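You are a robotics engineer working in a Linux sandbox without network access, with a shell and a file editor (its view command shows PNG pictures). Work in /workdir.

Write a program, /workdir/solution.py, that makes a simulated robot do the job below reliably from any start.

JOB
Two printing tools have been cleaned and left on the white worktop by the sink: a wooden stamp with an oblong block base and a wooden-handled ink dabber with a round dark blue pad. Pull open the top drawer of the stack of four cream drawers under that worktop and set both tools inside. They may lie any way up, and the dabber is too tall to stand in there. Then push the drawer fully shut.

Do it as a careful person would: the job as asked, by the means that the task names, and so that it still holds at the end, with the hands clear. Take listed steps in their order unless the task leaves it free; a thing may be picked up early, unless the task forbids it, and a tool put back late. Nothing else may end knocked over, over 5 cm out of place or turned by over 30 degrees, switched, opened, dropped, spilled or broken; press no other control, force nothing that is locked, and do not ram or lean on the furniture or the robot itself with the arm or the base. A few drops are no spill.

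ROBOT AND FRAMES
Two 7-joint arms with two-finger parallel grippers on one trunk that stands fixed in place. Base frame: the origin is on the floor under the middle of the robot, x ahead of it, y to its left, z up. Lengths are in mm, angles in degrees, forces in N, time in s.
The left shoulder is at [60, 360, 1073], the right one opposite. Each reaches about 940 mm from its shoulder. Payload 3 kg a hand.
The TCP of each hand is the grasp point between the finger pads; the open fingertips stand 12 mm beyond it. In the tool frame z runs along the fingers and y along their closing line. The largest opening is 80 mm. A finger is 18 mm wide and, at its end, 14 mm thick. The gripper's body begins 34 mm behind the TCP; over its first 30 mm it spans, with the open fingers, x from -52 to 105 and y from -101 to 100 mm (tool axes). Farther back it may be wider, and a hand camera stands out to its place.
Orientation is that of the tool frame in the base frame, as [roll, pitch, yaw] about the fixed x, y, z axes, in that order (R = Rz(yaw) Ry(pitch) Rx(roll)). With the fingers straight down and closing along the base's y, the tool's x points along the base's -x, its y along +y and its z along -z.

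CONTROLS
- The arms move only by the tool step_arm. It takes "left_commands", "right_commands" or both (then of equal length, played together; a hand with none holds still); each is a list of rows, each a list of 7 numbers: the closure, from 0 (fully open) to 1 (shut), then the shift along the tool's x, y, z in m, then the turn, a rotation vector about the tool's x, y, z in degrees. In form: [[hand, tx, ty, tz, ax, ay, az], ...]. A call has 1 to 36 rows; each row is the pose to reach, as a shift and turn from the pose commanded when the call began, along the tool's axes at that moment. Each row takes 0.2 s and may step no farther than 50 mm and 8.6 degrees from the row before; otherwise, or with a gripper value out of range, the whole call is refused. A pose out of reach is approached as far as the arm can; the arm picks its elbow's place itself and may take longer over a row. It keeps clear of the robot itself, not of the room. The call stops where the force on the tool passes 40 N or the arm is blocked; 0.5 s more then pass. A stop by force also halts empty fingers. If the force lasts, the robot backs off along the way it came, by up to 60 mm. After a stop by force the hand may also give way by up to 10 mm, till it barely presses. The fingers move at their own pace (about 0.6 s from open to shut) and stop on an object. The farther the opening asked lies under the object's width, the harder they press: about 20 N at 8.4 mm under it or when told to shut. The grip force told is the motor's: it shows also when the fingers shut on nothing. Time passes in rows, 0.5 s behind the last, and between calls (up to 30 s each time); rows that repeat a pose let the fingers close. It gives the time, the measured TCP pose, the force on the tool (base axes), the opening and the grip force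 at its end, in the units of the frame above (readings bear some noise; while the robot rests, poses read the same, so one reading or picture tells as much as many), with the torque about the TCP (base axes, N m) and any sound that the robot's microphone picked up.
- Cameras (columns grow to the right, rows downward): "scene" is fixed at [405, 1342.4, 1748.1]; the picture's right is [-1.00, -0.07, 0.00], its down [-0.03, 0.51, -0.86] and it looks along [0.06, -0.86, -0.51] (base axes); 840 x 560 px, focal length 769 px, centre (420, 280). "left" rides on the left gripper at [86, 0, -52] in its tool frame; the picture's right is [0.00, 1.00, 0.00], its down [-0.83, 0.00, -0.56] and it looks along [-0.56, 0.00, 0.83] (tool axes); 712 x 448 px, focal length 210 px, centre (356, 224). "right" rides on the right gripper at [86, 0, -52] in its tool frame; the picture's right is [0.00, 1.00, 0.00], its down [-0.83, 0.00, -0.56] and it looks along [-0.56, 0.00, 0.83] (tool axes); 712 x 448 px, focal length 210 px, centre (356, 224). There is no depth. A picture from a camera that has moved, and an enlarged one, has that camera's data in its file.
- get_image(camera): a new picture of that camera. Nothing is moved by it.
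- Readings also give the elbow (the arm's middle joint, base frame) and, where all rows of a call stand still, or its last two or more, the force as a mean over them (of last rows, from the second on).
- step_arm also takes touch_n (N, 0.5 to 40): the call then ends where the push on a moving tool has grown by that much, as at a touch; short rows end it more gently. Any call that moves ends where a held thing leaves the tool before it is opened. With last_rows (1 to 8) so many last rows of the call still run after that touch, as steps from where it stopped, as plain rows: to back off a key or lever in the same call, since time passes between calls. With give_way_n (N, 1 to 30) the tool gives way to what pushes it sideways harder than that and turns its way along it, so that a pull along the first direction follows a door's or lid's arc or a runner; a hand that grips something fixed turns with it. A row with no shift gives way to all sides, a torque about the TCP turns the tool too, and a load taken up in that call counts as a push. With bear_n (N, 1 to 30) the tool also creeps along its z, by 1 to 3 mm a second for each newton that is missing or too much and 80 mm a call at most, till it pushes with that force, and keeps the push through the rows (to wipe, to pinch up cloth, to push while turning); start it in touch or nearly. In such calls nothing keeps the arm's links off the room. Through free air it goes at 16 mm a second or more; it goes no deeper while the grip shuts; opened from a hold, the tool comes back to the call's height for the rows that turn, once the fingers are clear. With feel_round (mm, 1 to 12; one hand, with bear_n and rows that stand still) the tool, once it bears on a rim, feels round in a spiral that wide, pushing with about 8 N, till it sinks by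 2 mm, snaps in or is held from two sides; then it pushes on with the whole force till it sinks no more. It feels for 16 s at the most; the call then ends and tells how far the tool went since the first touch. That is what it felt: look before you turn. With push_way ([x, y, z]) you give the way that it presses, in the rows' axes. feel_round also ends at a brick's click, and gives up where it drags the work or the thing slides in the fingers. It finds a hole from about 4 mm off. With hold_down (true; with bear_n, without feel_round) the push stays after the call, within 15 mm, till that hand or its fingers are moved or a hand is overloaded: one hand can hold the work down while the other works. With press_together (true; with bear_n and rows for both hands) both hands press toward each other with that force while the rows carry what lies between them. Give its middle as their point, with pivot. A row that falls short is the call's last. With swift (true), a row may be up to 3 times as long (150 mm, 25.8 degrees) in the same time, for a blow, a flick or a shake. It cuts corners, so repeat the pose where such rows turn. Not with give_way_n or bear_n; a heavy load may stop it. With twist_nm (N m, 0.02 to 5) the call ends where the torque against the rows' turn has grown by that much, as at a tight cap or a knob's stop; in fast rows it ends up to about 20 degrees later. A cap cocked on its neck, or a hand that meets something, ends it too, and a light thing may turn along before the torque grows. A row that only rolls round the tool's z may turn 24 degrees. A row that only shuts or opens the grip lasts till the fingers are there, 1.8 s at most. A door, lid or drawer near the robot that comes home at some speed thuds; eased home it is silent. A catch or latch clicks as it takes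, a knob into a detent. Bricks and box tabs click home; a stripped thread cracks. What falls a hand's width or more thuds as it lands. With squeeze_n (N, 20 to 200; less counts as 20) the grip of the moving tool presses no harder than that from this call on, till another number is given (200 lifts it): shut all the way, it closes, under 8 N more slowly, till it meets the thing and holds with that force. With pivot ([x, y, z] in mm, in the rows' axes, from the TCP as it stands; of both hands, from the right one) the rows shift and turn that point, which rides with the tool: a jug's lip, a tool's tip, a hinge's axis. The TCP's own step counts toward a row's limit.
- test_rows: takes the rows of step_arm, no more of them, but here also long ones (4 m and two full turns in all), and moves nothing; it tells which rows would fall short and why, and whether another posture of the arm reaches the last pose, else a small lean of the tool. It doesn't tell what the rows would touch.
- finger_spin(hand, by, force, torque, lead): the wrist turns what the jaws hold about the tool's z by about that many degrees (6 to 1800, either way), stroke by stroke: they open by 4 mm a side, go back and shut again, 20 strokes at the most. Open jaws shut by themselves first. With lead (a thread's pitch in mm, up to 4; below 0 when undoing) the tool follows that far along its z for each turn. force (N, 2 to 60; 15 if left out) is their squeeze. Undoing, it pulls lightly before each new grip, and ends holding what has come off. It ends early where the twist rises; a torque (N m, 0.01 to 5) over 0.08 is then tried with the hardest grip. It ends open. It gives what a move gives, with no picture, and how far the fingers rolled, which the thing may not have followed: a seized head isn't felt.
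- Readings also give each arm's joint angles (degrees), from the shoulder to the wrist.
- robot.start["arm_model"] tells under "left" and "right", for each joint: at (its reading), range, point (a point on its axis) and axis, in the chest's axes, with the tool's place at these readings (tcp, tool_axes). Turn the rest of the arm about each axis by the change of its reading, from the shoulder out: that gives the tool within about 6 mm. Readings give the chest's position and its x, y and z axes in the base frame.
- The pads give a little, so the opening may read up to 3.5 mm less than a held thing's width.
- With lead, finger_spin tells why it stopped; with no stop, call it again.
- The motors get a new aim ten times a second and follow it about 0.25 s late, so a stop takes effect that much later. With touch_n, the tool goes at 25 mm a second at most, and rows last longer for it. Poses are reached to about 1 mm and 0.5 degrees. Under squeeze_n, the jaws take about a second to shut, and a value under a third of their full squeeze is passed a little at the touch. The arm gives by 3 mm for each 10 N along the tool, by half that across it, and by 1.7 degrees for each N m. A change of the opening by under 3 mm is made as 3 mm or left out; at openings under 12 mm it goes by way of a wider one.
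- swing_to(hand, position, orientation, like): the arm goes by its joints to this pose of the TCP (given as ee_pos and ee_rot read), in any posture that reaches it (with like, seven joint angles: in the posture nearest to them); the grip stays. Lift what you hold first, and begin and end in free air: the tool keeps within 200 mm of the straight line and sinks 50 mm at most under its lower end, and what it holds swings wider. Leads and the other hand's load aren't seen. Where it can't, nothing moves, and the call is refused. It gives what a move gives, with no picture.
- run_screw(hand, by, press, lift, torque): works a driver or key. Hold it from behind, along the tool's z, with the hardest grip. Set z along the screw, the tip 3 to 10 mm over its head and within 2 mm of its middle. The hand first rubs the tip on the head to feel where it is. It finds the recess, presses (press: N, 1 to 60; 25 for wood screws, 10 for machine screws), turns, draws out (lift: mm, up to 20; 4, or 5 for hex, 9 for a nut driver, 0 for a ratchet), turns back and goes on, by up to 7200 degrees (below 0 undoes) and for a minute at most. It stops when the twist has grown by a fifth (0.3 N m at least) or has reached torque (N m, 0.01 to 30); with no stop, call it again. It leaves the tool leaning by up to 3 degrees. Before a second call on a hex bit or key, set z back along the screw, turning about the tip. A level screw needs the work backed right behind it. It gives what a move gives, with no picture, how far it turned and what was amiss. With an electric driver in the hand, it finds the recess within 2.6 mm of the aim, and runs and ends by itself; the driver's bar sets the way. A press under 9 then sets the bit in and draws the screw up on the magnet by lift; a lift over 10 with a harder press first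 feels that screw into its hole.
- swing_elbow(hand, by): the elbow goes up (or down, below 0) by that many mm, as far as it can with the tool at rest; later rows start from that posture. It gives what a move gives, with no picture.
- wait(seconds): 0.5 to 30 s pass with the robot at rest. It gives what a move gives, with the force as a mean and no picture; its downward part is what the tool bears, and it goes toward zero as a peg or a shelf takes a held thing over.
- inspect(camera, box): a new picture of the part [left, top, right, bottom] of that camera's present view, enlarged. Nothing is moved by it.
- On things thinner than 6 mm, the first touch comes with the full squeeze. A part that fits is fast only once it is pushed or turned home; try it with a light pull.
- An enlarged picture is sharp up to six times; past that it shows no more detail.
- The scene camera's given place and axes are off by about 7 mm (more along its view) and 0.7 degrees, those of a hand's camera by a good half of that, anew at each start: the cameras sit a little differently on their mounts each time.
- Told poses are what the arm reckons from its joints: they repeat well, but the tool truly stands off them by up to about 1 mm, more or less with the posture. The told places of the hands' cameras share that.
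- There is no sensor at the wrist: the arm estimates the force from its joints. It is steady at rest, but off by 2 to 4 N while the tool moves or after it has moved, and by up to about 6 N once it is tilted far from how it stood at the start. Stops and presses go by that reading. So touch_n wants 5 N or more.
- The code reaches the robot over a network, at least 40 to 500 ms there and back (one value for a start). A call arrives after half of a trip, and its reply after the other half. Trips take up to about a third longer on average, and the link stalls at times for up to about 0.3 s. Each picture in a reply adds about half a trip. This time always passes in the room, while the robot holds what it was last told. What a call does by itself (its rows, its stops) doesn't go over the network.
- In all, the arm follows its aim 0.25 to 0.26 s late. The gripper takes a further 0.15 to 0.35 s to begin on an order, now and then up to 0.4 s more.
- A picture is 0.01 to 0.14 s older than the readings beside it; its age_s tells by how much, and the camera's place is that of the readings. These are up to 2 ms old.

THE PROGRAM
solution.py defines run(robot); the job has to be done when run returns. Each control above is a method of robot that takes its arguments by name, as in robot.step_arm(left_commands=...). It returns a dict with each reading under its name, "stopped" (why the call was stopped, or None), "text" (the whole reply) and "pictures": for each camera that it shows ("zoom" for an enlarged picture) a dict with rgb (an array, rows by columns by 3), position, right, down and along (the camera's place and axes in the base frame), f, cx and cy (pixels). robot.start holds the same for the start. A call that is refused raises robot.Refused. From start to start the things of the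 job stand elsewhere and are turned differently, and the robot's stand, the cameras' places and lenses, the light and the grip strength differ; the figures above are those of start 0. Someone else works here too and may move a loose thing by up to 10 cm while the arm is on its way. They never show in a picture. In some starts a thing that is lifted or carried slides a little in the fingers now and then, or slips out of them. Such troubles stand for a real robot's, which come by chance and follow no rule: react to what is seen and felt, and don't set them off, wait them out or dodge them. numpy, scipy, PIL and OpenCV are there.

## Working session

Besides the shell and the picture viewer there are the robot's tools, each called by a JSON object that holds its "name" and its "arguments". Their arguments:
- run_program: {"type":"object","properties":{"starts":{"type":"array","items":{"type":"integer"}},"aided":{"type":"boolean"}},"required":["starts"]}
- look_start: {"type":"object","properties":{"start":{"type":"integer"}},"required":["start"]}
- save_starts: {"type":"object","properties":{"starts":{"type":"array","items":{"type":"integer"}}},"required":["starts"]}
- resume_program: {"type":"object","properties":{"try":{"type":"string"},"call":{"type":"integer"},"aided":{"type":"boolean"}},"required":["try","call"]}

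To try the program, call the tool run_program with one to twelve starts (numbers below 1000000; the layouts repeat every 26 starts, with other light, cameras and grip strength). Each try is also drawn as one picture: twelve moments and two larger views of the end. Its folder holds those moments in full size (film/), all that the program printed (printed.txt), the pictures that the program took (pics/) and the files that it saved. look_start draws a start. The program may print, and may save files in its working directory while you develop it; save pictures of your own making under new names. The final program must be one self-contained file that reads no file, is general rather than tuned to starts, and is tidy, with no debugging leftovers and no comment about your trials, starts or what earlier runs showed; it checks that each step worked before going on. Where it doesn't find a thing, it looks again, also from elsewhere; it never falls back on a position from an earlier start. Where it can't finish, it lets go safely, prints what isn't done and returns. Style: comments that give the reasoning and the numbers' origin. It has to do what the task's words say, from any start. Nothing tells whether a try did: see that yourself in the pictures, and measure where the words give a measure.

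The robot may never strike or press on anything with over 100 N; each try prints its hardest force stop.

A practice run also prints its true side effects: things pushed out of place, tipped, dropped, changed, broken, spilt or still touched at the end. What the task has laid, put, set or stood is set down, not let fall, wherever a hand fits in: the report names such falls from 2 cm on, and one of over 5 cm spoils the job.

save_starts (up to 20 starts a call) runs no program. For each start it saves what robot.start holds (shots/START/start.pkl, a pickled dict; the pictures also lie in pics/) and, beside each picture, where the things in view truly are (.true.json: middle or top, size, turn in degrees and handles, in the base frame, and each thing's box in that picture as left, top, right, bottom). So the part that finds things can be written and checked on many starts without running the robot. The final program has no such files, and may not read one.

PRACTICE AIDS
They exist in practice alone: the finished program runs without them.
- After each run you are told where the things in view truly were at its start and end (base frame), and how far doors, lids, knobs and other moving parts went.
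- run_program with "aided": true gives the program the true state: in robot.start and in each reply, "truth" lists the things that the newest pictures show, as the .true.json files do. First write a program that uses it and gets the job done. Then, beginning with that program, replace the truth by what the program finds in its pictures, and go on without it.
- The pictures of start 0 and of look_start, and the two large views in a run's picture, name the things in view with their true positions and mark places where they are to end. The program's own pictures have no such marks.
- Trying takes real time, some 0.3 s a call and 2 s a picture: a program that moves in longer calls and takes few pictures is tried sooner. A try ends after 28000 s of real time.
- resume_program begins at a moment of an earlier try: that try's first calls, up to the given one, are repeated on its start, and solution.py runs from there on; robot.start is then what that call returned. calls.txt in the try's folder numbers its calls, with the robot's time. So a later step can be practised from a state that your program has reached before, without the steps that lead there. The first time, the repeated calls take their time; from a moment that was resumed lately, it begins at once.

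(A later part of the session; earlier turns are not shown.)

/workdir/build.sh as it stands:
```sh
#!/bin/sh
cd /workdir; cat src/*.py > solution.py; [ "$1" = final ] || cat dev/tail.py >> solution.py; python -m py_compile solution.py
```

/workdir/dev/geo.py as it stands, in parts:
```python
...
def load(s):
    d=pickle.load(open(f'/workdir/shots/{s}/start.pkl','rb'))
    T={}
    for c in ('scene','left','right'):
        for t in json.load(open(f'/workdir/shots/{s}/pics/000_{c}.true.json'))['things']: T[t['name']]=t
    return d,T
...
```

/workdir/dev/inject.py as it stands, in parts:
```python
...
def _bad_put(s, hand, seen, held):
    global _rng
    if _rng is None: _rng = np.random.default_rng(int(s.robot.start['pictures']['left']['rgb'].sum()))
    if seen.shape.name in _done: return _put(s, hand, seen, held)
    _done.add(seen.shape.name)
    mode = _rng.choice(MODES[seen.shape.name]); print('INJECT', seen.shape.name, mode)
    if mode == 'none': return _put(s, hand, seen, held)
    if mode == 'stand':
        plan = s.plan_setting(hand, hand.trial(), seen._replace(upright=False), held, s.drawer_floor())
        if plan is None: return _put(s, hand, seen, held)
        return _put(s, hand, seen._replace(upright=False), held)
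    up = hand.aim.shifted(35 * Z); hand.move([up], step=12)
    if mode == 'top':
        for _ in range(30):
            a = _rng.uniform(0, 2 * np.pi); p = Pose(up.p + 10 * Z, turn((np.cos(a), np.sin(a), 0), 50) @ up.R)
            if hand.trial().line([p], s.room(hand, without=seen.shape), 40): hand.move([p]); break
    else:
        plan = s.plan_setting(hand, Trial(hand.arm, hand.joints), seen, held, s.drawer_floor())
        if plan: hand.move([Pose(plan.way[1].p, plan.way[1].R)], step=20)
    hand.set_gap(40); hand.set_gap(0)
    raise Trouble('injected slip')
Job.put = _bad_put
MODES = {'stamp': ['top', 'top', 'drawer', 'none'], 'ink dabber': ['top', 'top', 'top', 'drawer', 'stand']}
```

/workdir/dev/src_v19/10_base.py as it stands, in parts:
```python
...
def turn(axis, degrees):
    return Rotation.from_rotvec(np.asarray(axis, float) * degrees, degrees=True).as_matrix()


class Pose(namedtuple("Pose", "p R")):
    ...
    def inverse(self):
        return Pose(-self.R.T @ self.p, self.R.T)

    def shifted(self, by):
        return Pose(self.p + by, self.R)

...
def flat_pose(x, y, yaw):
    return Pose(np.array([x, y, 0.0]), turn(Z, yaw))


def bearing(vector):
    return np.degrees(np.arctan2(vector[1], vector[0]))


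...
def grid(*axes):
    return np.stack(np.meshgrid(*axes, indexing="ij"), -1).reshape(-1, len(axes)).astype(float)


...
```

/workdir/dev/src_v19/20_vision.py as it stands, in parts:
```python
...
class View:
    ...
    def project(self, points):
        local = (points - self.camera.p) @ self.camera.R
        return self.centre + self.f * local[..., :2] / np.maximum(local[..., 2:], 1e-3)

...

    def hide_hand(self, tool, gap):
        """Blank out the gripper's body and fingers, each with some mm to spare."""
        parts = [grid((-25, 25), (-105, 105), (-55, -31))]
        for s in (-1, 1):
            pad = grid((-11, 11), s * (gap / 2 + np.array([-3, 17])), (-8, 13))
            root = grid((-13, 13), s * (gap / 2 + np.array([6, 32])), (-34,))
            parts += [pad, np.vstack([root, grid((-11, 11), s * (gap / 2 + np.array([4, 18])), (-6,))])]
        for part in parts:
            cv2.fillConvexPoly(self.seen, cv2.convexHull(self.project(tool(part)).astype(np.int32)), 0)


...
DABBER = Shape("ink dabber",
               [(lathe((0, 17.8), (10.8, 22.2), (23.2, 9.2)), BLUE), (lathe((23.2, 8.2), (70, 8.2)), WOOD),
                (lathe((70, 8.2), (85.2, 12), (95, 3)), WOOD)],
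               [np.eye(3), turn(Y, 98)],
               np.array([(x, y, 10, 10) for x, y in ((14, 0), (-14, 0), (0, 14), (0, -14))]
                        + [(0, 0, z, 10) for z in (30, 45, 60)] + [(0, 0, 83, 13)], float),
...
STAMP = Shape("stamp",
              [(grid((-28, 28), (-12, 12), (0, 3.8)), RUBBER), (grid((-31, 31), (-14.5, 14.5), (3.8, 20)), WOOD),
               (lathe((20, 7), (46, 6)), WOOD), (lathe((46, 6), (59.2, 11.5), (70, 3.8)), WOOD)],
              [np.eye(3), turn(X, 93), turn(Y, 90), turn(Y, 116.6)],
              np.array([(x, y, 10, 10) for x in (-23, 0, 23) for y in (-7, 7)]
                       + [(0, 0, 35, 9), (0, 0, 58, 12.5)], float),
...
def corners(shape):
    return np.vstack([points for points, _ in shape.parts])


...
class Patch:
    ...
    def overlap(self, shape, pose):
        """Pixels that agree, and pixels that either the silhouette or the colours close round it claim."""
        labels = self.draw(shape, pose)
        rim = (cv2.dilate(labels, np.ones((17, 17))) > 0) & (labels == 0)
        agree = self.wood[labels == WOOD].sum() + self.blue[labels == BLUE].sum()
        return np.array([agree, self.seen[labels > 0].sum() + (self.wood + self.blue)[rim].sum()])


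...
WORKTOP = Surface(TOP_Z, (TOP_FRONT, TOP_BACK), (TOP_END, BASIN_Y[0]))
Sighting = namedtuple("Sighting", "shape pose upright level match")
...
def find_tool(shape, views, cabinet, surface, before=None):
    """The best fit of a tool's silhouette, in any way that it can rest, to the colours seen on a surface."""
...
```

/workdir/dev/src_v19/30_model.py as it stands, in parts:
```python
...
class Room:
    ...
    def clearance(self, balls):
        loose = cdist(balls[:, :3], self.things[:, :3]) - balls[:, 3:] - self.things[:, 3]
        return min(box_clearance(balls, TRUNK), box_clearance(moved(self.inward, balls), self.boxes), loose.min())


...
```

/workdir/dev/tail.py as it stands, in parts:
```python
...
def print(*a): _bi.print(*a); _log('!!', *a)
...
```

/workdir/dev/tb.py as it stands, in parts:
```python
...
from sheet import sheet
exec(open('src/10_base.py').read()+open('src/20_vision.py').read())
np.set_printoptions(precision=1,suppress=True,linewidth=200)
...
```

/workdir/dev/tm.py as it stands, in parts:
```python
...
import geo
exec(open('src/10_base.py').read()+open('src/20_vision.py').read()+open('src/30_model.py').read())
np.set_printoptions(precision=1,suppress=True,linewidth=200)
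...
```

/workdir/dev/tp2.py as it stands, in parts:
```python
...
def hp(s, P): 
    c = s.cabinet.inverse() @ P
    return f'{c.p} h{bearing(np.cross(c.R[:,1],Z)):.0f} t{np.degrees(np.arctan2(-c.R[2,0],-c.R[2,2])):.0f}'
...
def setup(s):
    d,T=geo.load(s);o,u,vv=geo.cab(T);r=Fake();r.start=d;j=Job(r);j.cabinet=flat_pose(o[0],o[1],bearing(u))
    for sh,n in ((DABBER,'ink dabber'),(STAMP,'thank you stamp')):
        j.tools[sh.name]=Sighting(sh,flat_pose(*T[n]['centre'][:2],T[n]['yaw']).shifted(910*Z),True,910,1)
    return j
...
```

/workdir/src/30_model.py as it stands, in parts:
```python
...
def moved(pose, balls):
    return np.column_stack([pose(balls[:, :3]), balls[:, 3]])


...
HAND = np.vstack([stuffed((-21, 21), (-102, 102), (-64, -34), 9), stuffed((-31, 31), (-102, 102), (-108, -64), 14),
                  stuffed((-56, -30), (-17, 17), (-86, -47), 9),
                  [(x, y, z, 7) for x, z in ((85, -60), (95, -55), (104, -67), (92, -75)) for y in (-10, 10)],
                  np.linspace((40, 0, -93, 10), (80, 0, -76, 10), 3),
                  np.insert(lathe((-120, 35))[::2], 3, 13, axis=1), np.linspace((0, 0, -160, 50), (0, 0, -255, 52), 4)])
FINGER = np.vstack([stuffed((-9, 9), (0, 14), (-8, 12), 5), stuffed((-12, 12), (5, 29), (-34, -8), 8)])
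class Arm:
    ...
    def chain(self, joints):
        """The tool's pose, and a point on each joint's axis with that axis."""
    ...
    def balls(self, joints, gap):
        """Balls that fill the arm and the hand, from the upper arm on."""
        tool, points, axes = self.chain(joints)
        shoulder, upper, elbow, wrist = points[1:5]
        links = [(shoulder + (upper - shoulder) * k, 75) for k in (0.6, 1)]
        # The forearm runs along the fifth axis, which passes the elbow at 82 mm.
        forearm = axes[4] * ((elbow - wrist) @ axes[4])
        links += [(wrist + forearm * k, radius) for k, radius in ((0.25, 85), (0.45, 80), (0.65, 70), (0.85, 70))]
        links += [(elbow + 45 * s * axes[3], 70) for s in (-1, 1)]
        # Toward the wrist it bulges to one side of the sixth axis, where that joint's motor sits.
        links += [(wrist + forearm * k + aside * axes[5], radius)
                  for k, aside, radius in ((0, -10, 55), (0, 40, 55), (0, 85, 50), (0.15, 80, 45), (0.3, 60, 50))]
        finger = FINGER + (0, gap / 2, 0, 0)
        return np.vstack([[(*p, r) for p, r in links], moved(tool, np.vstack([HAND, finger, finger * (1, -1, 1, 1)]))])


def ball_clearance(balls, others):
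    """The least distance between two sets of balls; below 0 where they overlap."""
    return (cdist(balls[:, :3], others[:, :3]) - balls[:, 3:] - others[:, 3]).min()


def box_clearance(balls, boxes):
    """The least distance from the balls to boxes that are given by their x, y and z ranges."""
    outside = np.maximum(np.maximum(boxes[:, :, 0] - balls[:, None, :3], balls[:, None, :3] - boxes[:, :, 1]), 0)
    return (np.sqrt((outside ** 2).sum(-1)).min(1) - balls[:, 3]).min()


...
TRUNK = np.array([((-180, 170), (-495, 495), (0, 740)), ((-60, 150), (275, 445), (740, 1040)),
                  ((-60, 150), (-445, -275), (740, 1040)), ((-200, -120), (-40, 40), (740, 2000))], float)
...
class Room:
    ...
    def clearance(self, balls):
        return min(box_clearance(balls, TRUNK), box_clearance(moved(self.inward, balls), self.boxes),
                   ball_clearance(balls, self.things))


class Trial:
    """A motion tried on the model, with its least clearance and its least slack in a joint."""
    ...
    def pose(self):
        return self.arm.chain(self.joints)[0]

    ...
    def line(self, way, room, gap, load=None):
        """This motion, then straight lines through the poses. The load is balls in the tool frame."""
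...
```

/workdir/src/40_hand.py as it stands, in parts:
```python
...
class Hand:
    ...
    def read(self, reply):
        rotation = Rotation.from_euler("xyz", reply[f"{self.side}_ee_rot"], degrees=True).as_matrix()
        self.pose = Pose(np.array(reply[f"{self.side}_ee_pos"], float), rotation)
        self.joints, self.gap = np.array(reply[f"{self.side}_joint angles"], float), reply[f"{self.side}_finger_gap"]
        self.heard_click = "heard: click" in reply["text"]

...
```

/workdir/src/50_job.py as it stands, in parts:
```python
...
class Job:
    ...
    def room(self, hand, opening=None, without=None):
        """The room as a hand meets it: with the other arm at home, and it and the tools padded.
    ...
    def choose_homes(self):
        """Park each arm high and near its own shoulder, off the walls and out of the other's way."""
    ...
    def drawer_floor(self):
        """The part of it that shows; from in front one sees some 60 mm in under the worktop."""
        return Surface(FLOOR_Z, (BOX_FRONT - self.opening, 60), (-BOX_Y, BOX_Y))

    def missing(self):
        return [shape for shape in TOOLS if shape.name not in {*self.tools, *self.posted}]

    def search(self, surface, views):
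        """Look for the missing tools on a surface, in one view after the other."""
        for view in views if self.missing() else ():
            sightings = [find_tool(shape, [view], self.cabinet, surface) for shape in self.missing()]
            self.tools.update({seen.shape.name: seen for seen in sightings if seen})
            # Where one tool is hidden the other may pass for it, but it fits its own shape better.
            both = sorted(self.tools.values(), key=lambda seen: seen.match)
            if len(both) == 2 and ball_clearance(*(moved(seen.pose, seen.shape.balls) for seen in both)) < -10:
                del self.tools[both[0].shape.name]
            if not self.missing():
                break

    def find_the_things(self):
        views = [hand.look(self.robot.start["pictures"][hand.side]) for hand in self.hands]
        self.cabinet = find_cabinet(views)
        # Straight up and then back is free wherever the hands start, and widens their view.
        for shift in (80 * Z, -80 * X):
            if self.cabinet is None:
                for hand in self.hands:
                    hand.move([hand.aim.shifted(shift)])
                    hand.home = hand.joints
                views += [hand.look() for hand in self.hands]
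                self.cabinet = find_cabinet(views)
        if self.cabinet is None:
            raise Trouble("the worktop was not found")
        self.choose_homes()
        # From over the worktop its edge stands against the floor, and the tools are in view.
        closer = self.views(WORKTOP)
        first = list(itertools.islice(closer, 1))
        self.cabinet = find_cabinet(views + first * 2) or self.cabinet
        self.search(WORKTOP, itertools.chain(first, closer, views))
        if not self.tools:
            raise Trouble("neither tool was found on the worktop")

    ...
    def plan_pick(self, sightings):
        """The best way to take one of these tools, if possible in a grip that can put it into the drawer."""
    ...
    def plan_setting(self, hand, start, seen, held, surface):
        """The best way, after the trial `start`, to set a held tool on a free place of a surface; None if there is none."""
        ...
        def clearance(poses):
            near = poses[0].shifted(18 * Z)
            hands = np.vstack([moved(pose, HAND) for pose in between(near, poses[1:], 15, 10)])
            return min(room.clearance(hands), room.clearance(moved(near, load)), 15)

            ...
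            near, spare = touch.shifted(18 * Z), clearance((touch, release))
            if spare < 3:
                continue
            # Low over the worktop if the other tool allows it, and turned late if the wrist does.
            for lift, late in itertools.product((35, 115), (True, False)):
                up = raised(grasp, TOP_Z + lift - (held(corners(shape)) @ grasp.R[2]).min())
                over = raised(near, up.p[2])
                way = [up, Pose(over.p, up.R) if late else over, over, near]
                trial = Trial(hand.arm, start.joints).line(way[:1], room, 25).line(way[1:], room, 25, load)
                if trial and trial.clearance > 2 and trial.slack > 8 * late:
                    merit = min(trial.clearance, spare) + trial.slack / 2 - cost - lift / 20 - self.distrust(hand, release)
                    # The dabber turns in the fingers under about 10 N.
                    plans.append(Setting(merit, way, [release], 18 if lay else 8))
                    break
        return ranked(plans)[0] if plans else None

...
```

```bash
cd /workdir && for s in 1016 1020; do grep -A22 "INJECT ink" runs/023_start$s/log.txt | cut -c1-210 | grep -v -E "get_image|test_rows"; echo; done; for s in 1019 1021; do grep -E "find|plan_pick|!!" runs/023_start$s/log.txt | cut -c1-170 | tail -n +5; echo; done
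```

```text
!! INJECT ink dabber stand
> plan_setting 0.9s (13, '[ 218.5 -217.7 1004.7] head 0 tilt 45', '[-120.    85.   845.8] head 90 tilt 45', '[-120.    85.   825.8] head 90 tilt 45')
> plan_setting 1.0s (13, '[ 218.5 -217.7 1004.7] head 0 tilt 45', '[-120.    85.   845.8] head 90 tilt 45', '[-120.    85.   825.8] head 90 tilt 45')
  #71 195.9 step_arm r c[ 217.  -217.2 1004.5] F[-1.0, -1.0, -0.4] gap 17.2 q[-1, 23, 0, 112, -54, -1, 53]  INHAND [ 7.  -0.2 10.6] tilt 0
  #72 203.5 step_arm r c[-121.6   86.7  847.8] F[-0.2, -0.6, 1.9] gap 17.2 q[-34, 56, 55, 137, -77, -1, -9]  INHAND [ 7.5 -0.2 10.6] tilt 0
  #73 205.3 step_arm r c[-120.8   86.7  830. ] F[1.1, -0.5, 1.1] gap 17.2 q[-30, 55, 50, 135, -79, -5, -7] {'touch_n': 8} INHAND [ 7.7 -0.4 10.7] tilt 0 the right forearm leant on something, up to 15 N stopped 
  #74 212.7 step_arm r c[ 220.2 -218.9  988.2] F[-1.0, -1.3, 1.2] gap 17.2 q[5, 25, -7, 111, -54, -4, 54]  INHAND [ 7.  -0.4 10.2] tilt 0
  #75 214.3 step_arm r c[ 220.1 -219.   970.1] F[0.1, -1.4, 1.6] gap 17.2 q[10, 27, -13, 111, -55, -6, 58] {'touch_n': 8} INHAND [ 6.9 -0.3 10.2] tilt 0
!! Looking again: the right hand stopped early (stopped in row 5 (right hand): the arm was blocked; the commanded pose is now the measured one).
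  #76 216.0 step_arm r c[ 220.1 -219.1  970.1] F[0.1, -1.4, 1.9] gap 50.4 q[10, 27, -13, 111, -55, -6, 58]  INHAND [ 7.6 -0.2 10.9] tilt 0
  #78 218.6 step_arm r c[ 219.7 -218.4 1119.7] F[-0.3, -0.7, 0.6] gap 50.4 q[-15, 13, 19, 112, -29, 11, 27] 
  #79 220.2 step_arm r c[ 219.7 -218.6 1119.6] F[-0.4, -0.8, 0.5] gap 80.0 q[-15, 13, 19, 112, -29, 11, 27] 
  #80 223.0 step_arm r c[ 100.    29.4 1170.2] F[0.0, -0.6, 0.4] gap 80.0 q[1, 10, 31, 97, -18, 57, 38] 
> find11 ink dabber z910: c[ 221.5 -219.1  957.5] up True m 0.83 err [-1.   0.3  0.5] tilt 0
  #82 225.2 swing_to r c[ -20.4 -195.3 1259. ] F[0.0, -0.2, 1.1] gap 80.0 q[-1, -19, 14, 113, -10, 78, 16] 
  #83 227.6 swing_to r c[-222.6 -319.7 1280. ] F[0.0, -0.2, 1.5] gap 80.0 q[-2, -48, -2, 129, -2, 99, -5] 
> plan_setting 0.5s (33, '[ 220.8 -219.3 1005. ] head -15 tilt 45', '[-150.    85.   823.5] head 0 tilt -25', '[-138.6   85.   787. ] head 0 tilt -25')
> plan_pick 3.6s (16, 'right', 'ink dabber', '[ 221.5 -219.1  970. ] head -15 tilt 45')
  #84 234.9 step_arm r c[ 152.6 -200.1 1040.9] F[-0.4, -1.7, 1.4] gap 80.0 q[-17, 10, 22, 121, -73, 16, 84] 
> find12 ink dabber z910: c[ 221.1 -219.1  957.5] up True m 0.88 err [-1.4  0.3  0.5] tilt 0

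!! INJECT ink dabber stand
> plan_setting 3.0s (20, '[ 143.9 -135.5 1004.7] head -0 tilt 45', '[-60.  -85.  845.7] head -30 tilt 45', '[-60.  -85.  825.7] head -30 tilt 45')
> plan_setting 1.4s (20, '[ 143.9 -135.5 1004.7] head -0 tilt 45', '[-60.  -85.  845.7] head -30 tilt 45', '[-60.  -85.  825.7] head -30 tilt 45')
  #58 156.2 step_arm r c[ 145.2 -136.9 1004.3] F[-1.6, -0.6, -0.9] gap 17.4 q[-96, -23, 115, 130, -30, -3, 59]  INHAND [ 9.2 -0.2  8.2] tilt 0
  #59 162.1 step_arm r c[-58.1 -86.4 844.8] F[-2.4, 0.5, 1.3] gap 17.4 q[-58, -47, 112, 145, -8, 13, 99]  INHAND [8.6 0.5 8.1] tilt 0
  #60 163.9 step_arm r c[-57.8 -86.1 827.5] F[-1.6, 1.1, 0.5] gap 17.4 q[-60, -50, 115, 144, -3, 12, 97] {'touch_n': 8} INHAND [9.1 0.1 8.5] tilt 0 the right forearm leant on something, up to 24 N stopped in ro
  #61 170.0 step_arm r c[ 142.5 -135.2  988.6] F[-2.7, -0.1, 2.1] gap 17.4 q[-96, -26, 116, 131, -22, -5, 54]  INHAND [8.9 0.1 9. ] tilt 0
  #62 171.6 step_arm r c[ 142.6 -134.6  970.4] F[-1.7, 0.5, 1.4] gap 17.4 q[-99, -29, 118, 131, -21, -8, 55] {'touch_n': 8} INHAND [8.8 0.5 8.8] tilt 0
!! Looking again: the right hand stopped early (stopped in row 5 (right hand): the arm was blocked (forearm on something outside); the commanded pose is now the measured one).
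  #63 173.1 step_arm r c[ 142.6 -134.6  970.4] F[-1.7, 0.6, 1.8] gap 50.4 q[-99, -29, 118, 131, -21, -8, 55]  INHAND [9.5 0.5 9.5] tilt 0
  #65 175.6 step_arm r c[ 142.8 -135.2 1120.1] F[-2.7, 1.5, 2.0] gap 50.4 q[-66, -8, 87, 126, -34, 14, 54] 
  #66 177.3 step_arm r c[ 142.7 -135.1 1120.1] F[-3.1, 1.4, 1.8] gap 80.1 q[-66, -8, 87, 126, -34, 14, 54] 
  #67 179.3 step_arm r c[ 100.1   30.  1169.9] F[-1.2, -0.2, 0.3] gap 80.1 q[-90, -21, 121, 92, 7, 59, 32] 
> find10 ink dabber z910: c[ 140.1 -130.1  957.5] up True m 0.85 err [-2.5  4.   0.5] tilt 0
  #69 181.4 swing_to r c[  51.9 -106.4 1187.3] F[0.1, 2.7, -0.4] gap 80.1 q[-59, -29, 81, 105, 4, 72, 23] 
  #70 183.3 swing_to r c[ -58.2 -237.5 1278.5] F[-2.1, 3.5, 2.1] gap 80.1 q[-29, -39, 41, 117, 3, 85, 12] 
  #71 185.3 swing_to r c[-177.2 -359.9 1279.1] F[-0.4, 2.0, 2.2] gap 80.1 q[1, -49, 1, 129, 1, 99, 2] 
> plan_setting 1.3s (30, '[ 140.1 -130.1 1005. ] head -15 tilt 45', '[-150.   -85.   823.5] head 0 tilt -25', '[-138.6  -85.   787. ] head 0 tilt -25')
> plan_pick 8.3s (17, 'right', 'ink dabber', '[ 140.1 -130.1  970. ] head -15 tilt 45')
  #72 191.9 step_arm r c[  72.3 -111.  1041.1] F[-2.2, 0.8, 1.0] gap 80.1 q[-58, -21, 86, 135, -36, 17, 80] 

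> find4 stamp z910: c[ 26.8 194.1 945. ] up True m 0.88 err [-1.2  0.2  0. ] tilt 0
!! INJECT stamp top
!! Looking again: injected slip.
> find5 stamp z910: None 
> find6 stamp z910: c[206.9 -41.8 931.1] up False m 0.53 err [367.2 104.4 148.1] tilt 90
> find7 stamp z910: c[199.8 -80.4 931.1] up False m 0.57 err [360.1  65.9 148.1] tilt 90
> plan_pick 13.6s (16, 'right', 'ink dabber', '[170.3 -50.1 990. ] head -0 tilt 48')
> find8 ink dabber z910: c[170.3 -50.8 957.5] up True m 0.88 err [-0.4  0.4  0.5] tilt 0
> find9 ink dabber z910: c[169.4 -51.1 957.5] up True m 0.93 err [-1.3  0.1  0.5] tilt 0
!! INJECT ink dabber drawer
!! Looking again: injected slip.
> find10 ink dabber z910: None 
> find11 ink dabber z910: None 
> find12 ink dabber z910: None 
> find13 ink dabber z768: c[-60.7 -82.2 785.1] up False m 0.80 err [ 0.6  0.8 -0.9] tilt 98
> plan_pick 2.3s (9, 'right', 'stamp', '[189.7 -71.5 928. ] head -41 tilt 0')
> find14 stamp z910: None 
!! Looking again: the stamp is no longer as it was seen.
> find15 stamp z910: None 
> find16 stamp z910: None 
> find17 stamp z910: None 
> find18 stamp z768: c[-159.1 -145.8  781.7] up False m 0.84 err [ 1.3  0.2 -1.3] tilt 90
!! Done: both tools are in the drawer and it is shut.

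> find4 stamp z910: c[258.7 -26.2 945. ] up True m 0.89 err [0.7 0.6 0. ] tilt 0
!! INJECT stamp drawer
!! Looking again: injected slip.
> find5 stamp z910: c[ 350.8 -135.4  931.1] up False m 0.56 err [409.6 -51.8 129.1] tilt 0
> plan_pick 6.4s (16, 'right', 'ink dabber', '[ 302.2 -115.6  970. ] head 0 tilt 45')
> find6 ink dabber z910: c[ 304.1 -113.7  957.5] up True m 0.87 err [-1.1 -0.   0.5] tilt 0
> find7 ink dabber z910: c[ 306.  -113.7  957.5] up True m 0.89 err [ 0.8 -0.   0.5] tilt 0
!! INJECT ink dabber top
!! Looking again: injected slip.
> find8 ink dabber z910: c[ 283.  -228.2  927.1] up False m 0.77 err [ 0.6 -2.5 -1.9] tilt 98
> plan_pick 7.7s (3, 'right', 'ink dabber', '[ 280.9 -229.5  928. ] head 30 tilt 15')
> find9 ink dabber z910: c[ 282.3 -226.4  927.1] up False m 0.86 err [-0.1 -0.6 -1.9] tilt 98
> find10 ink dabber z910: c[ 282.6 -226.   927.1] up False m 0.72 err [ 0.2 -0.2 -1.9] tilt 98
> find11 ink dabber z768: c[-77.1  88.2 785.1] up False m 0.77 err [-0.9 -0.4 -0.9] tilt 98
> plan_pick 4.0s (-10, 'right', 'stamp', '[ 338.4 -130.3  928. ] head 158 tilt -30')
> find12 stamp z910: None 
!! Looking again: the stamp is no longer as it was seen.
> find13 stamp z910: None 
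> find14 stamp z910: None 
> find15 stamp z910: None 
> find16 stamp z768: c[-58.6 -85.2 803. ] up True m 0.82 err [ 0.2 -0.9  1. ] tilt 0
!! Done: both tools are in the drawer and it is shut.
```

```bash
cd /workdir && cat > /tmp/c.py <<'E'
import sys; sys.argv=['x']
exec(open('dev/tp2.py').read())
for s,q,o in ((2,[-30,55,50,135,-79,-5,-7],296),(6,[-60,-50,115,144,-3,12,97],294)):
    j=setup(s); j.choose_homes(); j.opening=o; h=j.hands[1]; room=j.room(h); q=np.array(q,float)+.5*np.sign(q)
    b=h.arm.balls(q,20); c=np.array([room.clearance(x[None]) for x in b])
    print(c[:13], c[13:].min(), c[13:].argmin()+13, len(c), hp(j,h.arm.chain(q)[0]))
    for k in np.argsort(c)[:4]: print(k, j.cabinet.inverse()(b[k,:3]), b[k,3], [round(box_clearance(moved(room.inward,b[k:k+1]),x[None])) for x in room.boxes], round(box_clearance(b[k:k+1],TRUNK)))
    T,P,A=h.arm.chain(q); print(j.cabinet.inverse()(P))
E
OMP_NUM_THREADS=1 python /tmp/c.py; ls runs/023_start1020/film runs/023_start1016/film; grep -h -c ARMCLEAR runs/022*/log.txt | tr '\n' ' '; grep -h -E "leant|blocked" runs/02[12]*/log.txt | cut -c1-200
```

```text
[ 72. 100.  59. 107. 152. 141.  77. 144.  45.  25.   1.  49.  91.] 6.876874818691588 84 200 [-122.   81.  830.] h90 t45
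10 [-217. -119.  922.] 50.0 [164, 225, 277, 392, 432, 763, 381, 324, 635, 1, 104, 28, 62, 278] 151
84 [-215.   42.  852.] 9.0 [204, 261, 266, 311, 322, 802, 582, 524, 676, 17, 75, 7, 233, 149] 192
60 [-215.   51.  860.] 9.0 [203, 261, 272, 306, 320, 802, 590, 532, 675, 17, 83, 12, 242, 141] 197
83 [-215.   34.  860.] 9.0 [203, 261, 272, 316, 331, 802, 573, 515, 675, 17, 83, 12, 225, 158] 197
[[-492. -283. 1073.]
 [-492. -283. 1073.]
 [-267. -415. 1252.]
 [-210. -375. 1209.]
 [-133. -127.  914.]
 [-133. -127.  914.]
 [-121.   11.  900.]]
[ 84.  49.  90. 159. 162. 109.  87.  23.  60.  22.  -1.  60. 116.] 20.56062598387925 36 200 [-56. -88. 827.] h-30 t45
10 [-276.  -75.  922.] 50.0 [223, 284, 318, 396, 427, 822, 437, 384, 694, -1, 109, 36, 102, 238] 141
36 [-29.   4. 865.] 9.0 [21, 75, 186, 236, 289, 616, 540, 476, 490, 201, 88, 190, 196, 188] 319
9 [-246.  -85.  954.] 55.0 [192, 255, 315, 382, 427, 787, 415, 360, 659, 22, 131, 54, 103, 250] 175
7 [-538. -102. 1215.] 70.0 [546, 611, 690, 678, 739, 1064, 519, 533, 938, 370, 468, 406, 416, 493] 23
[[-442. -383. 1073.]
 [-442. -383. 1073.]
 [-562. -171. 1274.]
 [-508. -115. 1247.]
 [-219.  -94.  982.]
 [-219.  -94.  982.]
 [-117.  -52.  898.]]
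runs/023_start1016/film:
00_0s.png
01_24s.png
02_49s.png
03_65s.png
04_81s.png
05_112s.png
06_142s.png
07_169s.png
08_213s.png
09_239s.png
10_287s.png
11_326s.png

runs/023_start1020/film:
00_0s.png
01_22s.png
02_38s.png
03_61s.png
04_79s.png
05_110s.png
06_128s.png
07_152s.png
08_181s.png
09_215s.png
10_241s.png
11_279s.png
0 0 0 0 0 0 0 0 0 0 0 0 
```

```bash
cd /workdir && python - <<'E'
def edit(p, *pairs):
    s=open(p).read()
    for a,b in pairs:
        assert s.count(a)==1,(s.count(a),a); s=s.replace(a,b)
    open(p,'w').write(s)
edit('src/30_model.py',
('''        """Balls that fill the arm and the hand, from the upper arm on."""''','''        """Balls that fill the arm from the upper arm on, and the hand too if its gap is given."""'''),
('''        finger = FINGER + (0, gap / 2, 0, 0)
        return np.vstack([[(*p, r) for p, r in links], moved(tool, np.vstack([HAND, finger, finger * (1, -1, 1, 1)]))])
''','''        links = np.array([(*point, radius) for point, radius in links])
        if gap is None:
            return links
        finger = FINGER + (0, gap / 2, 0, 0)
        return np.vstack([links, moved(tool, np.vstack([HAND, finger, finger * (1, -1, 1, 1)]))])
'''),
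('''def ball_clearance(balls, others):
    """The least distance between two sets of balls; below 0 where they overlap."""
    return (cdist(balls[:, :3], others[:, :3]) - balls[:, 3:] - others[:, 3]).min()


''',''),
("""        return min(box_clearance(balls, TRUNK), box_clearance(moved(self.inward, balls), self.boxes),
                   ball_clearance(balls, self.things))""","""        loose = cdist(balls[:, :3], self.things[:, :3]) - balls[:, 3:] - self.things[:, 3]
        return min(box_clearance(balls, TRUNK), box_clearance(moved(self.inward, balls), self.boxes), loose.min())"""))
s=open('src/50_job.py').read()
a=s.index("        for view in views if self.missing()"); b=s.index("    def find_the_things")
s=s[:a]+'''        for view in views if self.missing() else ():
            while self.missing():
                # One tool can pass for the other, so those that are known are blanked out, and
                # only the best fit counts.
                for seen in self.tools.values():
                    view.hide(seen.pose(corners(seen.shape)[:, None] + grid(*[(-5, 5)] * 3)).reshape(-1, 3))
                sightings = [find_tool(shape, [view], self.cabinet, surface) for shape in self.missing()]
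                best = max(filter(None, sightings), key=lambda seen: seen.match, default=None)
                if best is None:
                    break
                self.tools[best.shape.name] = best
            if not self.missing():
                break

'''+s[b:]
open('src/50_job.py','w').write(s)
edit('src/50_job.py',
("""                trial = Trial(hand.arm, start.joints).line(way[:1], room, 25).line(way[1:], room, 25, load)
""","""                trial = Trial(hand.arm, start.joints).line(way[:1], room, 25).line(way[1:], room, 25, load)
                trial = trial.line([release], room, None)
"""))
edit('src/20_vision.py',
('''    def hide_hand(self, tool, gap):''','''    def hide(self, points):
        """Blank out the hull of those points, if they all lie before the camera."""
        if ((points - self.camera.p) @ self.camera.R[:, 2]).min() > 0:
            cv2.fillConvexPoly(self.seen, cv2.convexHull(self.project(points).astype(np.int32)), 0)

    def hide_hand(self, tool, gap):'''),
("""            cv2.fillConvexPoly(self.seen, cv2.convexHull(self.project(tool(part)).astype(np.int32)), 0)
""","""            self.hide(tool(part))
"""))
E
python - <<'E'
import numpy as np
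# depth of the hand's parts before the camera
c=np.array([86.5,0,-51.7]); a=np.array([-.56,0,.83])
for x in (-25,25):
    for z in (-55,-31): print((np.array([x,0,z])-c)@a)
E
```

```text
59.70100000000001
79.62100000000001
31.701000000000008
51.62100000000001
```

```bash
cd /workdir && sed -i 's/@ self.camera.R\[:, 2\]).min() > 0:/@ self.camera.R[:, 2]).min() > 20:/' src/20_vision.py && cat dev/geo.py | head -32; cat > /tmp/m.py <<'E'
import sys; sys.argv=['x']
exec(open('dev/tp2.py').read())
for s in range(26):
    d,T=geo.load(s); j=setup(s); inv=j.cabinet.inverse()
    f=lambda n: inv(T[n]['centre'])[:2] if n in T else None
    cup=[n for n in T if 'cup' in n]
    print(s,'yaw',round(bearing(j.cabinet.R[:,0])),'dab',f('ink dabber'),'stamp',f('thank you stamp'),'cup',cup and f(cup[0]),cup and T[cup[0]].get('size'), 'reach',[round(np.linalg.norm(h.arm.shoulder[:2]-T['ink dabber']['centre'][:2])) for h in j.hands])
E
OMP_NUM_THREADS=1 python /tmp/m.py; for f in $(grep -l -E "Looking again: the ink dabber is" runs/0{1,2}*/log.txt); do echo $f $(grep -E "find[0-9]+ ink dabber z910: c" $f | sed -E 's/.*c\[([^]]*)\].*/\1/' | awk '{printf "%d,%d ", $1,$2}'); done
```

```text
import pickle,json,numpy as np,cv2
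def load(s):
    d=pickle.load(open(f'/workdir/shots/{s}/start.pkl','rb'))
    T={}
    for c in ('scene','left','right'):
        for t in json.load(open(f'/workdir/shots/{s}/pics/000_{c}.true.json'))['things']: T[t['name']]=t
    return d,T
def cab(T):
    t=T['top sink unit drawer'];u=-np.array(t['axis'],float);u/=np.linalg.norm(u)
    v=np.cross([0,0,1],u);o=np.array(t['handles'][0],float);o[2]=0
    return o,u,v
def proj(p,P):
    d=np.asarray(P,float)-p['position'];z=d@p['along']
    z=np.where(z>1,z,np.nan)
    return np.stack([p['cx']+p['f']*(d@p['right'])/z,p['cy']+p['f']*(d@p['down'])/z],-1)
def rect(p,o,a,b,ar,br,res,grid=50):
    A=np.arange(ar[0],ar[1],res*np.sign(ar[1]-ar[0]));B=np.arange(br[0],br[1],res*np.sign(br[1]-br[0]))
    P=o+A[None,:,None]*a+B[:,None,None]*b
    q=np.nan_to_num(proj(p,P),nan=-10).astype(np.float32)-0.5
    im=cv2.remap(np.ascontiguousarray(p['rgb'][...,::-1]),q[...,0],q[...,1],cv2.INTER_CUBIC)
    if grid:
        ov=im.copy()
        for g in range(-2000,2000,grid):
            if min(ar)<=g<=max(ar):
                i=int(abs(g-ar[0])/res);cv2.line(ov,(i,0),(i,im.shape[0]),(0,255,0),1)
                if g%(2*grid)==0: cv2.putText(im,str(g),(i+1,12),0,0.4,(255,0,0),1);cv2.putText(ov,str(g),(i+1,12),0,0.4,(255,0,0),1)
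            if min(br)<=g<=max(br):
                i=int(abs(g-br[0])/res);cv2.line(ov,(0,i),(im.shape[1],i),(0,255,0),1)
                cv2.putText(im,str(g),(1,i-1),0,0.4,(255,0,0),1);cv2.putText(ov,str(g),(1,i-1),0,0.4,(255,0,0),1)
        im=cv2.addWeighted(im,0.8,ov,0.2,0)
    return im
0 yaw 0 dab [ 320. -165.] stamp [193. -17.] cup [] [] reach [906, 872]
1 yaw 0 dab [  79. -162.] stamp [242.   7.] cup [] [] reach [766, 678]
2 yaw 0 dab [ 221. -220.] stamp [132.  -7.] cup [] [] reach [970, 716]
3 yaw 0 dab [ 45. -87.] stamp [152.  60.] cup [] [] reach [750, 572]
4 yaw 0 dab [  26. -211.] stamp [29. 56.] cup [368.  77.] [71.0, 68.0, 83.0] reach [683, 518]
5 yaw 0 dab [170. -52.] stamp [ 27. 193.] cup [] [] reach [783, 654]
6 yaw 0 dab [ 120. -230.] stamp [ 234. -103.] cup [458.  32.] [71.0, 68.0, 83.0] reach [798, 582]
7 yaw 0 dab [ 304. -117.] stamp [257. -30.] cup [458. 112.] [71.0, 68.0, 83.0] reach [942, 825]
8 yaw 0 dab [191. -45.] stamp [ 69. 159.] cup [] [] reach [739, 718]
9 yaw 0 dab [ 316. -163.] stamp [206. 138.] cup [] [] reach [998, 761]
10 yaw 0 dab [  49. -166.] stamp [ 27. -80.] cup [] [] reach [668, 559]
11 yaw 0 dab [244. 188.] stamp [331. 216.] cup [] [] reach [815, 824]
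12 yaw 0 dab [121.   7.] stamp [ 31. 129.] cup [] [] reach [721, 701]
13 yaw 0 dab [247. -43.] stamp [357. 231.] cup [] [] reach [869, 715]
14 yaw 0 dab [179. -46.] stamp [142. 126.] cup [458.  -1.] [71.0, 68.0, 83.0] reach [730, 706]
15 yaw -45 dab [347.  21.] stamp [216. 127.] cup [] [] reach [1104, 589]
16 yaw 0 dab [243. -23.] stamp [264.  84.] cup [] [] reach [867, 780]
17 yaw 0 dab [146. -85.] stamp [122. 202.] cup [] [] reach [895, 704]
18 yaw -45 dab [ 244. -139.] stamp [198. 124.] cup [] [] reach [1044, 459]
19 yaw 0 dab [149. -56.] stamp [ 87. 181.] cup [352.  77.] [71.0, 68.0, 83.0] reach [770, 633]
20 yaw -45 dab [ 99. 115.] stamp [162. 218.] cup [381.  77.] [71.0, 68.0, 83.0] reach [840, 427]
21 yaw 0 dab [103.  -4.] stamp [194.  60.] cup [] [] reach [754, 724]
22 yaw 0 dab [  68. -221.] stamp [ 48. -33.] cup [388.  77.] [71.0, 68.0, 83.0] reach [864, 563]
23 yaw 0 dab [163. -36.] stamp [197. 274.] cup [] [] reach [878, 732]
24 yaw 0 dab [ 207. -135.] stamp [232.  67.] cup [] [] reach [803, 695]
25 yaw 45 dab [  84. -224.] stamp [40. 94.] cup [] [] reach [790, 872]
runs/013_start26/log.txt 318,-161 378,-144 393,-141
runs/014_start100/log.txt 69,-221 124,-208 123,-207 124,-208 125,-210
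runs/014_start108/log.txt 27,-212 81,-177 105,-159 105,-161 106,-162
runs/018_start18/log.txt 243,-141 168,-208 166,-205
runs/019_start18/log.txt 244,-143 187,98 167,-204 170,-209 169,-208
runs/020_start18/log.txt 244,-144 187,98 167,-205 169,-210 168,-209
runs/021_start1006/log.txt 245,-137 244,-136 299,-137 299,-144 299,-137 298,-138
runs/022_start1027/log.txt 247,-41 245,-42 164,-52 163,-52 162,-53
runs/022_start1035/log.txt 102,0 171,-44 168,-44 168,-43 168,-42
runs/023_start1020/log.txt 118,-229 136,-162 141,-130 143,-133 142,-134 140,-130 142,-132 142,-134
```

```bash
cd /workdir && cat > /tmp/mv.py <<'E'
import sys; L=list(map(int,sys.argv[1:])); sys.argv=['x']
exec(open('dev/tp2.py').read())
for s in L:
    j=setup(s); j.choose_homes(); j.opening=295.
    d0=j.tools[DABBER.name]; out=[]
    for a in range(0,360,45):
        se=d0._replace(pose=d0.pose.shifted(j.cabinet.R@turn(Z,a)@(95*X))); c=j.cabinet.inverse()(se.pose.p)
        if c[0]<25 or c[1]<-235: out.append('off'); continue
        j.tools={DABBER.name:se, STAMP.name:Sighting(STAMP,j.cabinet@flat_pose(-60,-85,0).shifted(768*Z),True,768,1)}
        pk=j.plan_pick([se])
        if not pk: out.append(f'NONE{c[:2]}'); continue
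        ok=j.plan_setting(pk.hand,pk.trial,se,pk.grasp.inverse()@se.pose,j.drawer_floor())
        out.append(f'{pk.merit:.0f}'+('' if ok else 'w' if j.plan_setting(pk.hand,pk.trial,se,pk.grasp.inverse()@se.pose,WORKTOP) else 'X'))
    print(s,*out,flush=True)
E
(OMP_NUM_THREADS=1 timeout 560 python /tmp/mv.py 0 7 11 25 16 9 > /tmp/a.txt 2>&1 &) ; OMP_NUM_THREADS=1 timeout 560 python /tmp/mv.py 2 4 6 10 13 22 > /tmp/b.txt 2>&1; sleep 5; cat /tmp/a.txt /tmp/b.txt
```

```text
0 NONE[ 415. -165.] 2 16 17 17 17 off 12
7 11 13 16 17 18 17 17 16
11 14 16 17 18 18 18 17 16
2 17 17 18 18 18 off off off
4 19 19 19 off off off off off
6 18 18 19 18 17 off off off
10 17 18 19 off off off off 19
13 17 17 17 18 19 18 18 17
22 18 18 18 off off off off off
```

```bash
cd /workdir && cat /tmp/a.txt | tail -3; python - <<'E'
s=open('dev/inject.py').read()
s=s.replace("""        if plan is None: return _put(s, hand, seen, held)
        return""","""        if plan is None: print('no stand plan'); return _put(s, hand, seen, held)
        return""").replace("MODES = {","MODES = {'stamp': ['drawer', 'top'], 'ink dabber': ['stand']}\n_M = {")
open('dev/inject.py','w').write(s)
E
./build.sh && cat dev/inject.py >> solution.py
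```

```text
7 11 13 16 17 18 17 17 16
11 14 16 17 18 18 18 17 16
25 16 16 16 off off off off off
```

{"name": "run_program", "arguments": {"starts": [1016,1020,1021,1036,1039], "aided": true}}

```text
start 1016: the program ran to its end; ended at 230 s after 86 calls; force stops 0; side effects: stamp was dropped, not set down; picture: runs/024_start1016/film.png
truly, at the start (base frame, mm): top sink unit drawer middle [788.0, -77.0, 788.0], slid to 0.0 (shut 0.0, open 455.0); thank you stamp middle [684.0, -84.0, 945.0], turned 62.0 degrees; ink dabber middle [773.0, -297.0, 957.0], turned 157.0 degrees
truly, at the end (base frame, mm): top sink unit drawer middle [788.0, -77.0, 788.0], slid to 0.0 (shut 0.0, open 455.0); thank you stamp middle [734.0, -136.0, 783.0], turned 63.0 degrees; ink dabber middle [702.0, 5.0, 786.0], turned 74.0 degrees
truly, parts that move: top sink unit drawer slides from 0 (shut) to 455 (open) mm: 0 at the start, 0 to 297.1 on the way, 0 at the end; second sink unit drawer slides from 0 (shut) to 455 (open) mm: 0 at the start, 0 to 0 on the way, 0 at the end; third sink unit drawer slides from 0 (shut) to 455 (open) mm: 0 at the start, 0 to 0 on the way, 0 at the end
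INJECT stamp drawer
Looking again: injected slip.
INJECT ink dabber stand
no stand plan
Done: both tools are in the drawer and it is shut.

start 1020: the program ran to its end; ended at 300 s after 117 calls; force stops 0; side effects: none; picture: runs/024_start1020/film.png
truly, at the start (base frame, mm): top sink unit drawer middle [738.0, 23.0, 788.0], slid to 0.0 (shut 0.0, open 455.0); thank you stamp middle [736.0, -80.0, 945.0], turned 69.0 degrees; ink dabber middle [622.0, -207.0, 957.0], turned 31.0 degrees
truly, at the end (base frame, mm): top sink unit drawer middle [738.0, 23.0, 788.0], slid to 0.0 (shut 0.0, open 455.0); thank you stamp middle [725.0, -65.0, 802.0], turned 70.0 degrees; ink dabber middle [654.0, 96.0, 786.0], turned 106.0 degrees
truly, parts that move: top sink unit drawer slides from 0 (shut) to 455 (open) mm: 0 at the start, 0 to 294.9 on the way, 0 at the end; second sink unit drawer slides from 0 (shut) to 455 (open) mm: 0 at the start, 0 to 0 on the way, 0 at the end; third sink unit drawer slides from 0 (shut) to 455 (open) mm: 0 at the start, 0 to 0 on the way, 0 at the end
INJECT stamp top
Looking again: injected slip.
INJECT ink dabber stand
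Done: both tools are in the drawer and it is shut.

start 1021: the program ran to its end; ended at 395 s after 162 calls; force stops 0; side effects: none; picture: runs/024_start1021/film.png
truly, at the start (base frame, mm): top sink unit drawer middle [788.0, -27.0, 788.0], slid to 0.0 (shut 0.0, open 455.0); thank you stamp middle [809.0, -57.0, 945.0], turned 153.0 degrees; ink dabber middle [856.0, -144.0, 957.0], turned 118.0 degrees; plastic cup middle [1010.0, 85.0, 952.0], turned 90.0 degrees
truly, at the end (base frame, mm): top sink unit drawer middle [788.0, -27.0, 788.0], slid to 0.0 (shut 0.0, open 455.0); thank you stamp middle [822.0, -140.0, 926.0], turned -171.0 degrees; ink dabber middle [686.0, 140.0, 786.0], turned -160.0 degrees
truly, parts that move: top sink unit drawer slides from 0 (shut) to 455 (open) mm: 0 at the start, 0 to 296.3 on the way, 0 at the end; second sink unit drawer slides from 0 (shut) to 455 (open) mm: 0 at the start, 0 to 0 on the way, 0 at the end; third sink unit drawer slides from 0 (shut) to 455 (open) mm: 0 at the start, 0 to 0 on the way, 0 at the end
INJECT stamp top
Looking again: injected slip.
Looking again: the stamp is no longer as it was seen.
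Looking again: the ink dabber is 24 mm from where it was seen.
Looking again: the ink dabber is no longer as it was seen.
Looking again: the ink dabber is no longer as it was seen.
Looking again: the ink dabber is no longer as it was seen.
Looking again: the right hand stopped early (stopped in row 1 (right hand): the held thing left the tool; the commanded pose is now the measured one).
INJECT ink dabber stand
Looking again: the left hand stopped early (stopped in row 7 (left hand): the held thing left the tool; the commanded pose is now the measured one).
Giving up: the stamp cannot be reached.
Not done: the stamp does not lie in the drawer.

start 1036: the program ran to its end; ended at 263 s after 102 calls; force stops 0; side effects: stamp was dropped, not set down; picture: runs/024_start1036/film.png
truly, at the start (base frame, mm): top sink unit drawer middle [788.0, -77.0, 788.0], slid to 0.0 (shut 0.0, open 455.0); thank you stamp middle [600.0, -110.0, 945.0], turned -154.0 degrees; ink dabber middle [620.0, -298.0, 957.0], turned -147.0 degrees; plastic cup middle [940.0, 0.0, 952.0], turned 90.0 degrees
truly, at the end (base frame, mm): top sink unit drawer middle [788.0, -77.0, 788.0], slid to 0.0 (shut 0.0, open 455.0); thank you stamp middle [793.0, -170.0, 802.0], turned -140.0 degrees; ink dabber middle [718.0, 11.0, 786.0], turned -42.0 degrees
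truly, parts that move: top sink unit drawer slides from 0 (shut) to 455 (open) mm: 0 at the start, 0 to 295.1 on the way, 0 at the end; second sink unit drawer slides from 0 (shut) to 455 (open) mm: 0 at the start, 0 to 0 on the way, 0 at the end; third sink unit drawer slides from 0 (shut) to 455 (open) mm: 0 at the start, 0 to 0 on the way, 0 at the end
INJECT stamp drawer
Looking again: injected slip.
INJECT ink dabber stand
Done: both tools are in the drawer and it is shut.

start 1039: the program ran to its end; ended at 277 s after 115 calls; force stops 0; side effects: stamp was dropped, not set down; picture: runs/024_start1039/film.png
truly, at the start (base frame, mm): top sink unit drawer middle [753.0, 362.0, 788.0], slid to 0.0 (shut 0.0, open 455.0); thank you stamp middle [548.0, 289.0, 945.0], turned -64.0 degrees; ink dabber middle [804.0, 95.0, 957.0], turned -144.0 degrees
truly, at the end (base frame, mm): top sink unit drawer middle [753.0, 362.0, 788.0], slid to -0.0 (shut 0.0, open 455.0); thank you stamp middle [804.0, 289.0, 802.0], turned -63.0 degrees; ink dabber middle [632.0, 356.0, 786.0], turned -2.0 degrees
truly, parts that move: top sink unit drawer slides from 0 (shut) to 455 (open) mm: 0 at the start, 0 to 294.8 on the way, -0 at the end; second sink unit drawer slides from 0 (shut) to 455 (open) mm: 0 at the start, 0 to 0 on the way, 0 at the end; third sink unit drawer slides from 0 (shut) to 455 (open) mm: 0 at the start, 0 to 0 on the way, 0 at the end
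INJECT stamp drawer
Looking again: injected slip.
Looking again: the ink dabber is 66 mm from where it was seen.
INJECT ink dabber stand
Looking again: the left hand stopped early (stopped in row 27 (left hand): the arm was blocked (forearm on something outside); the commanded pose is now the measured one).
Done: both tools are in the drawer and it is shut.
```

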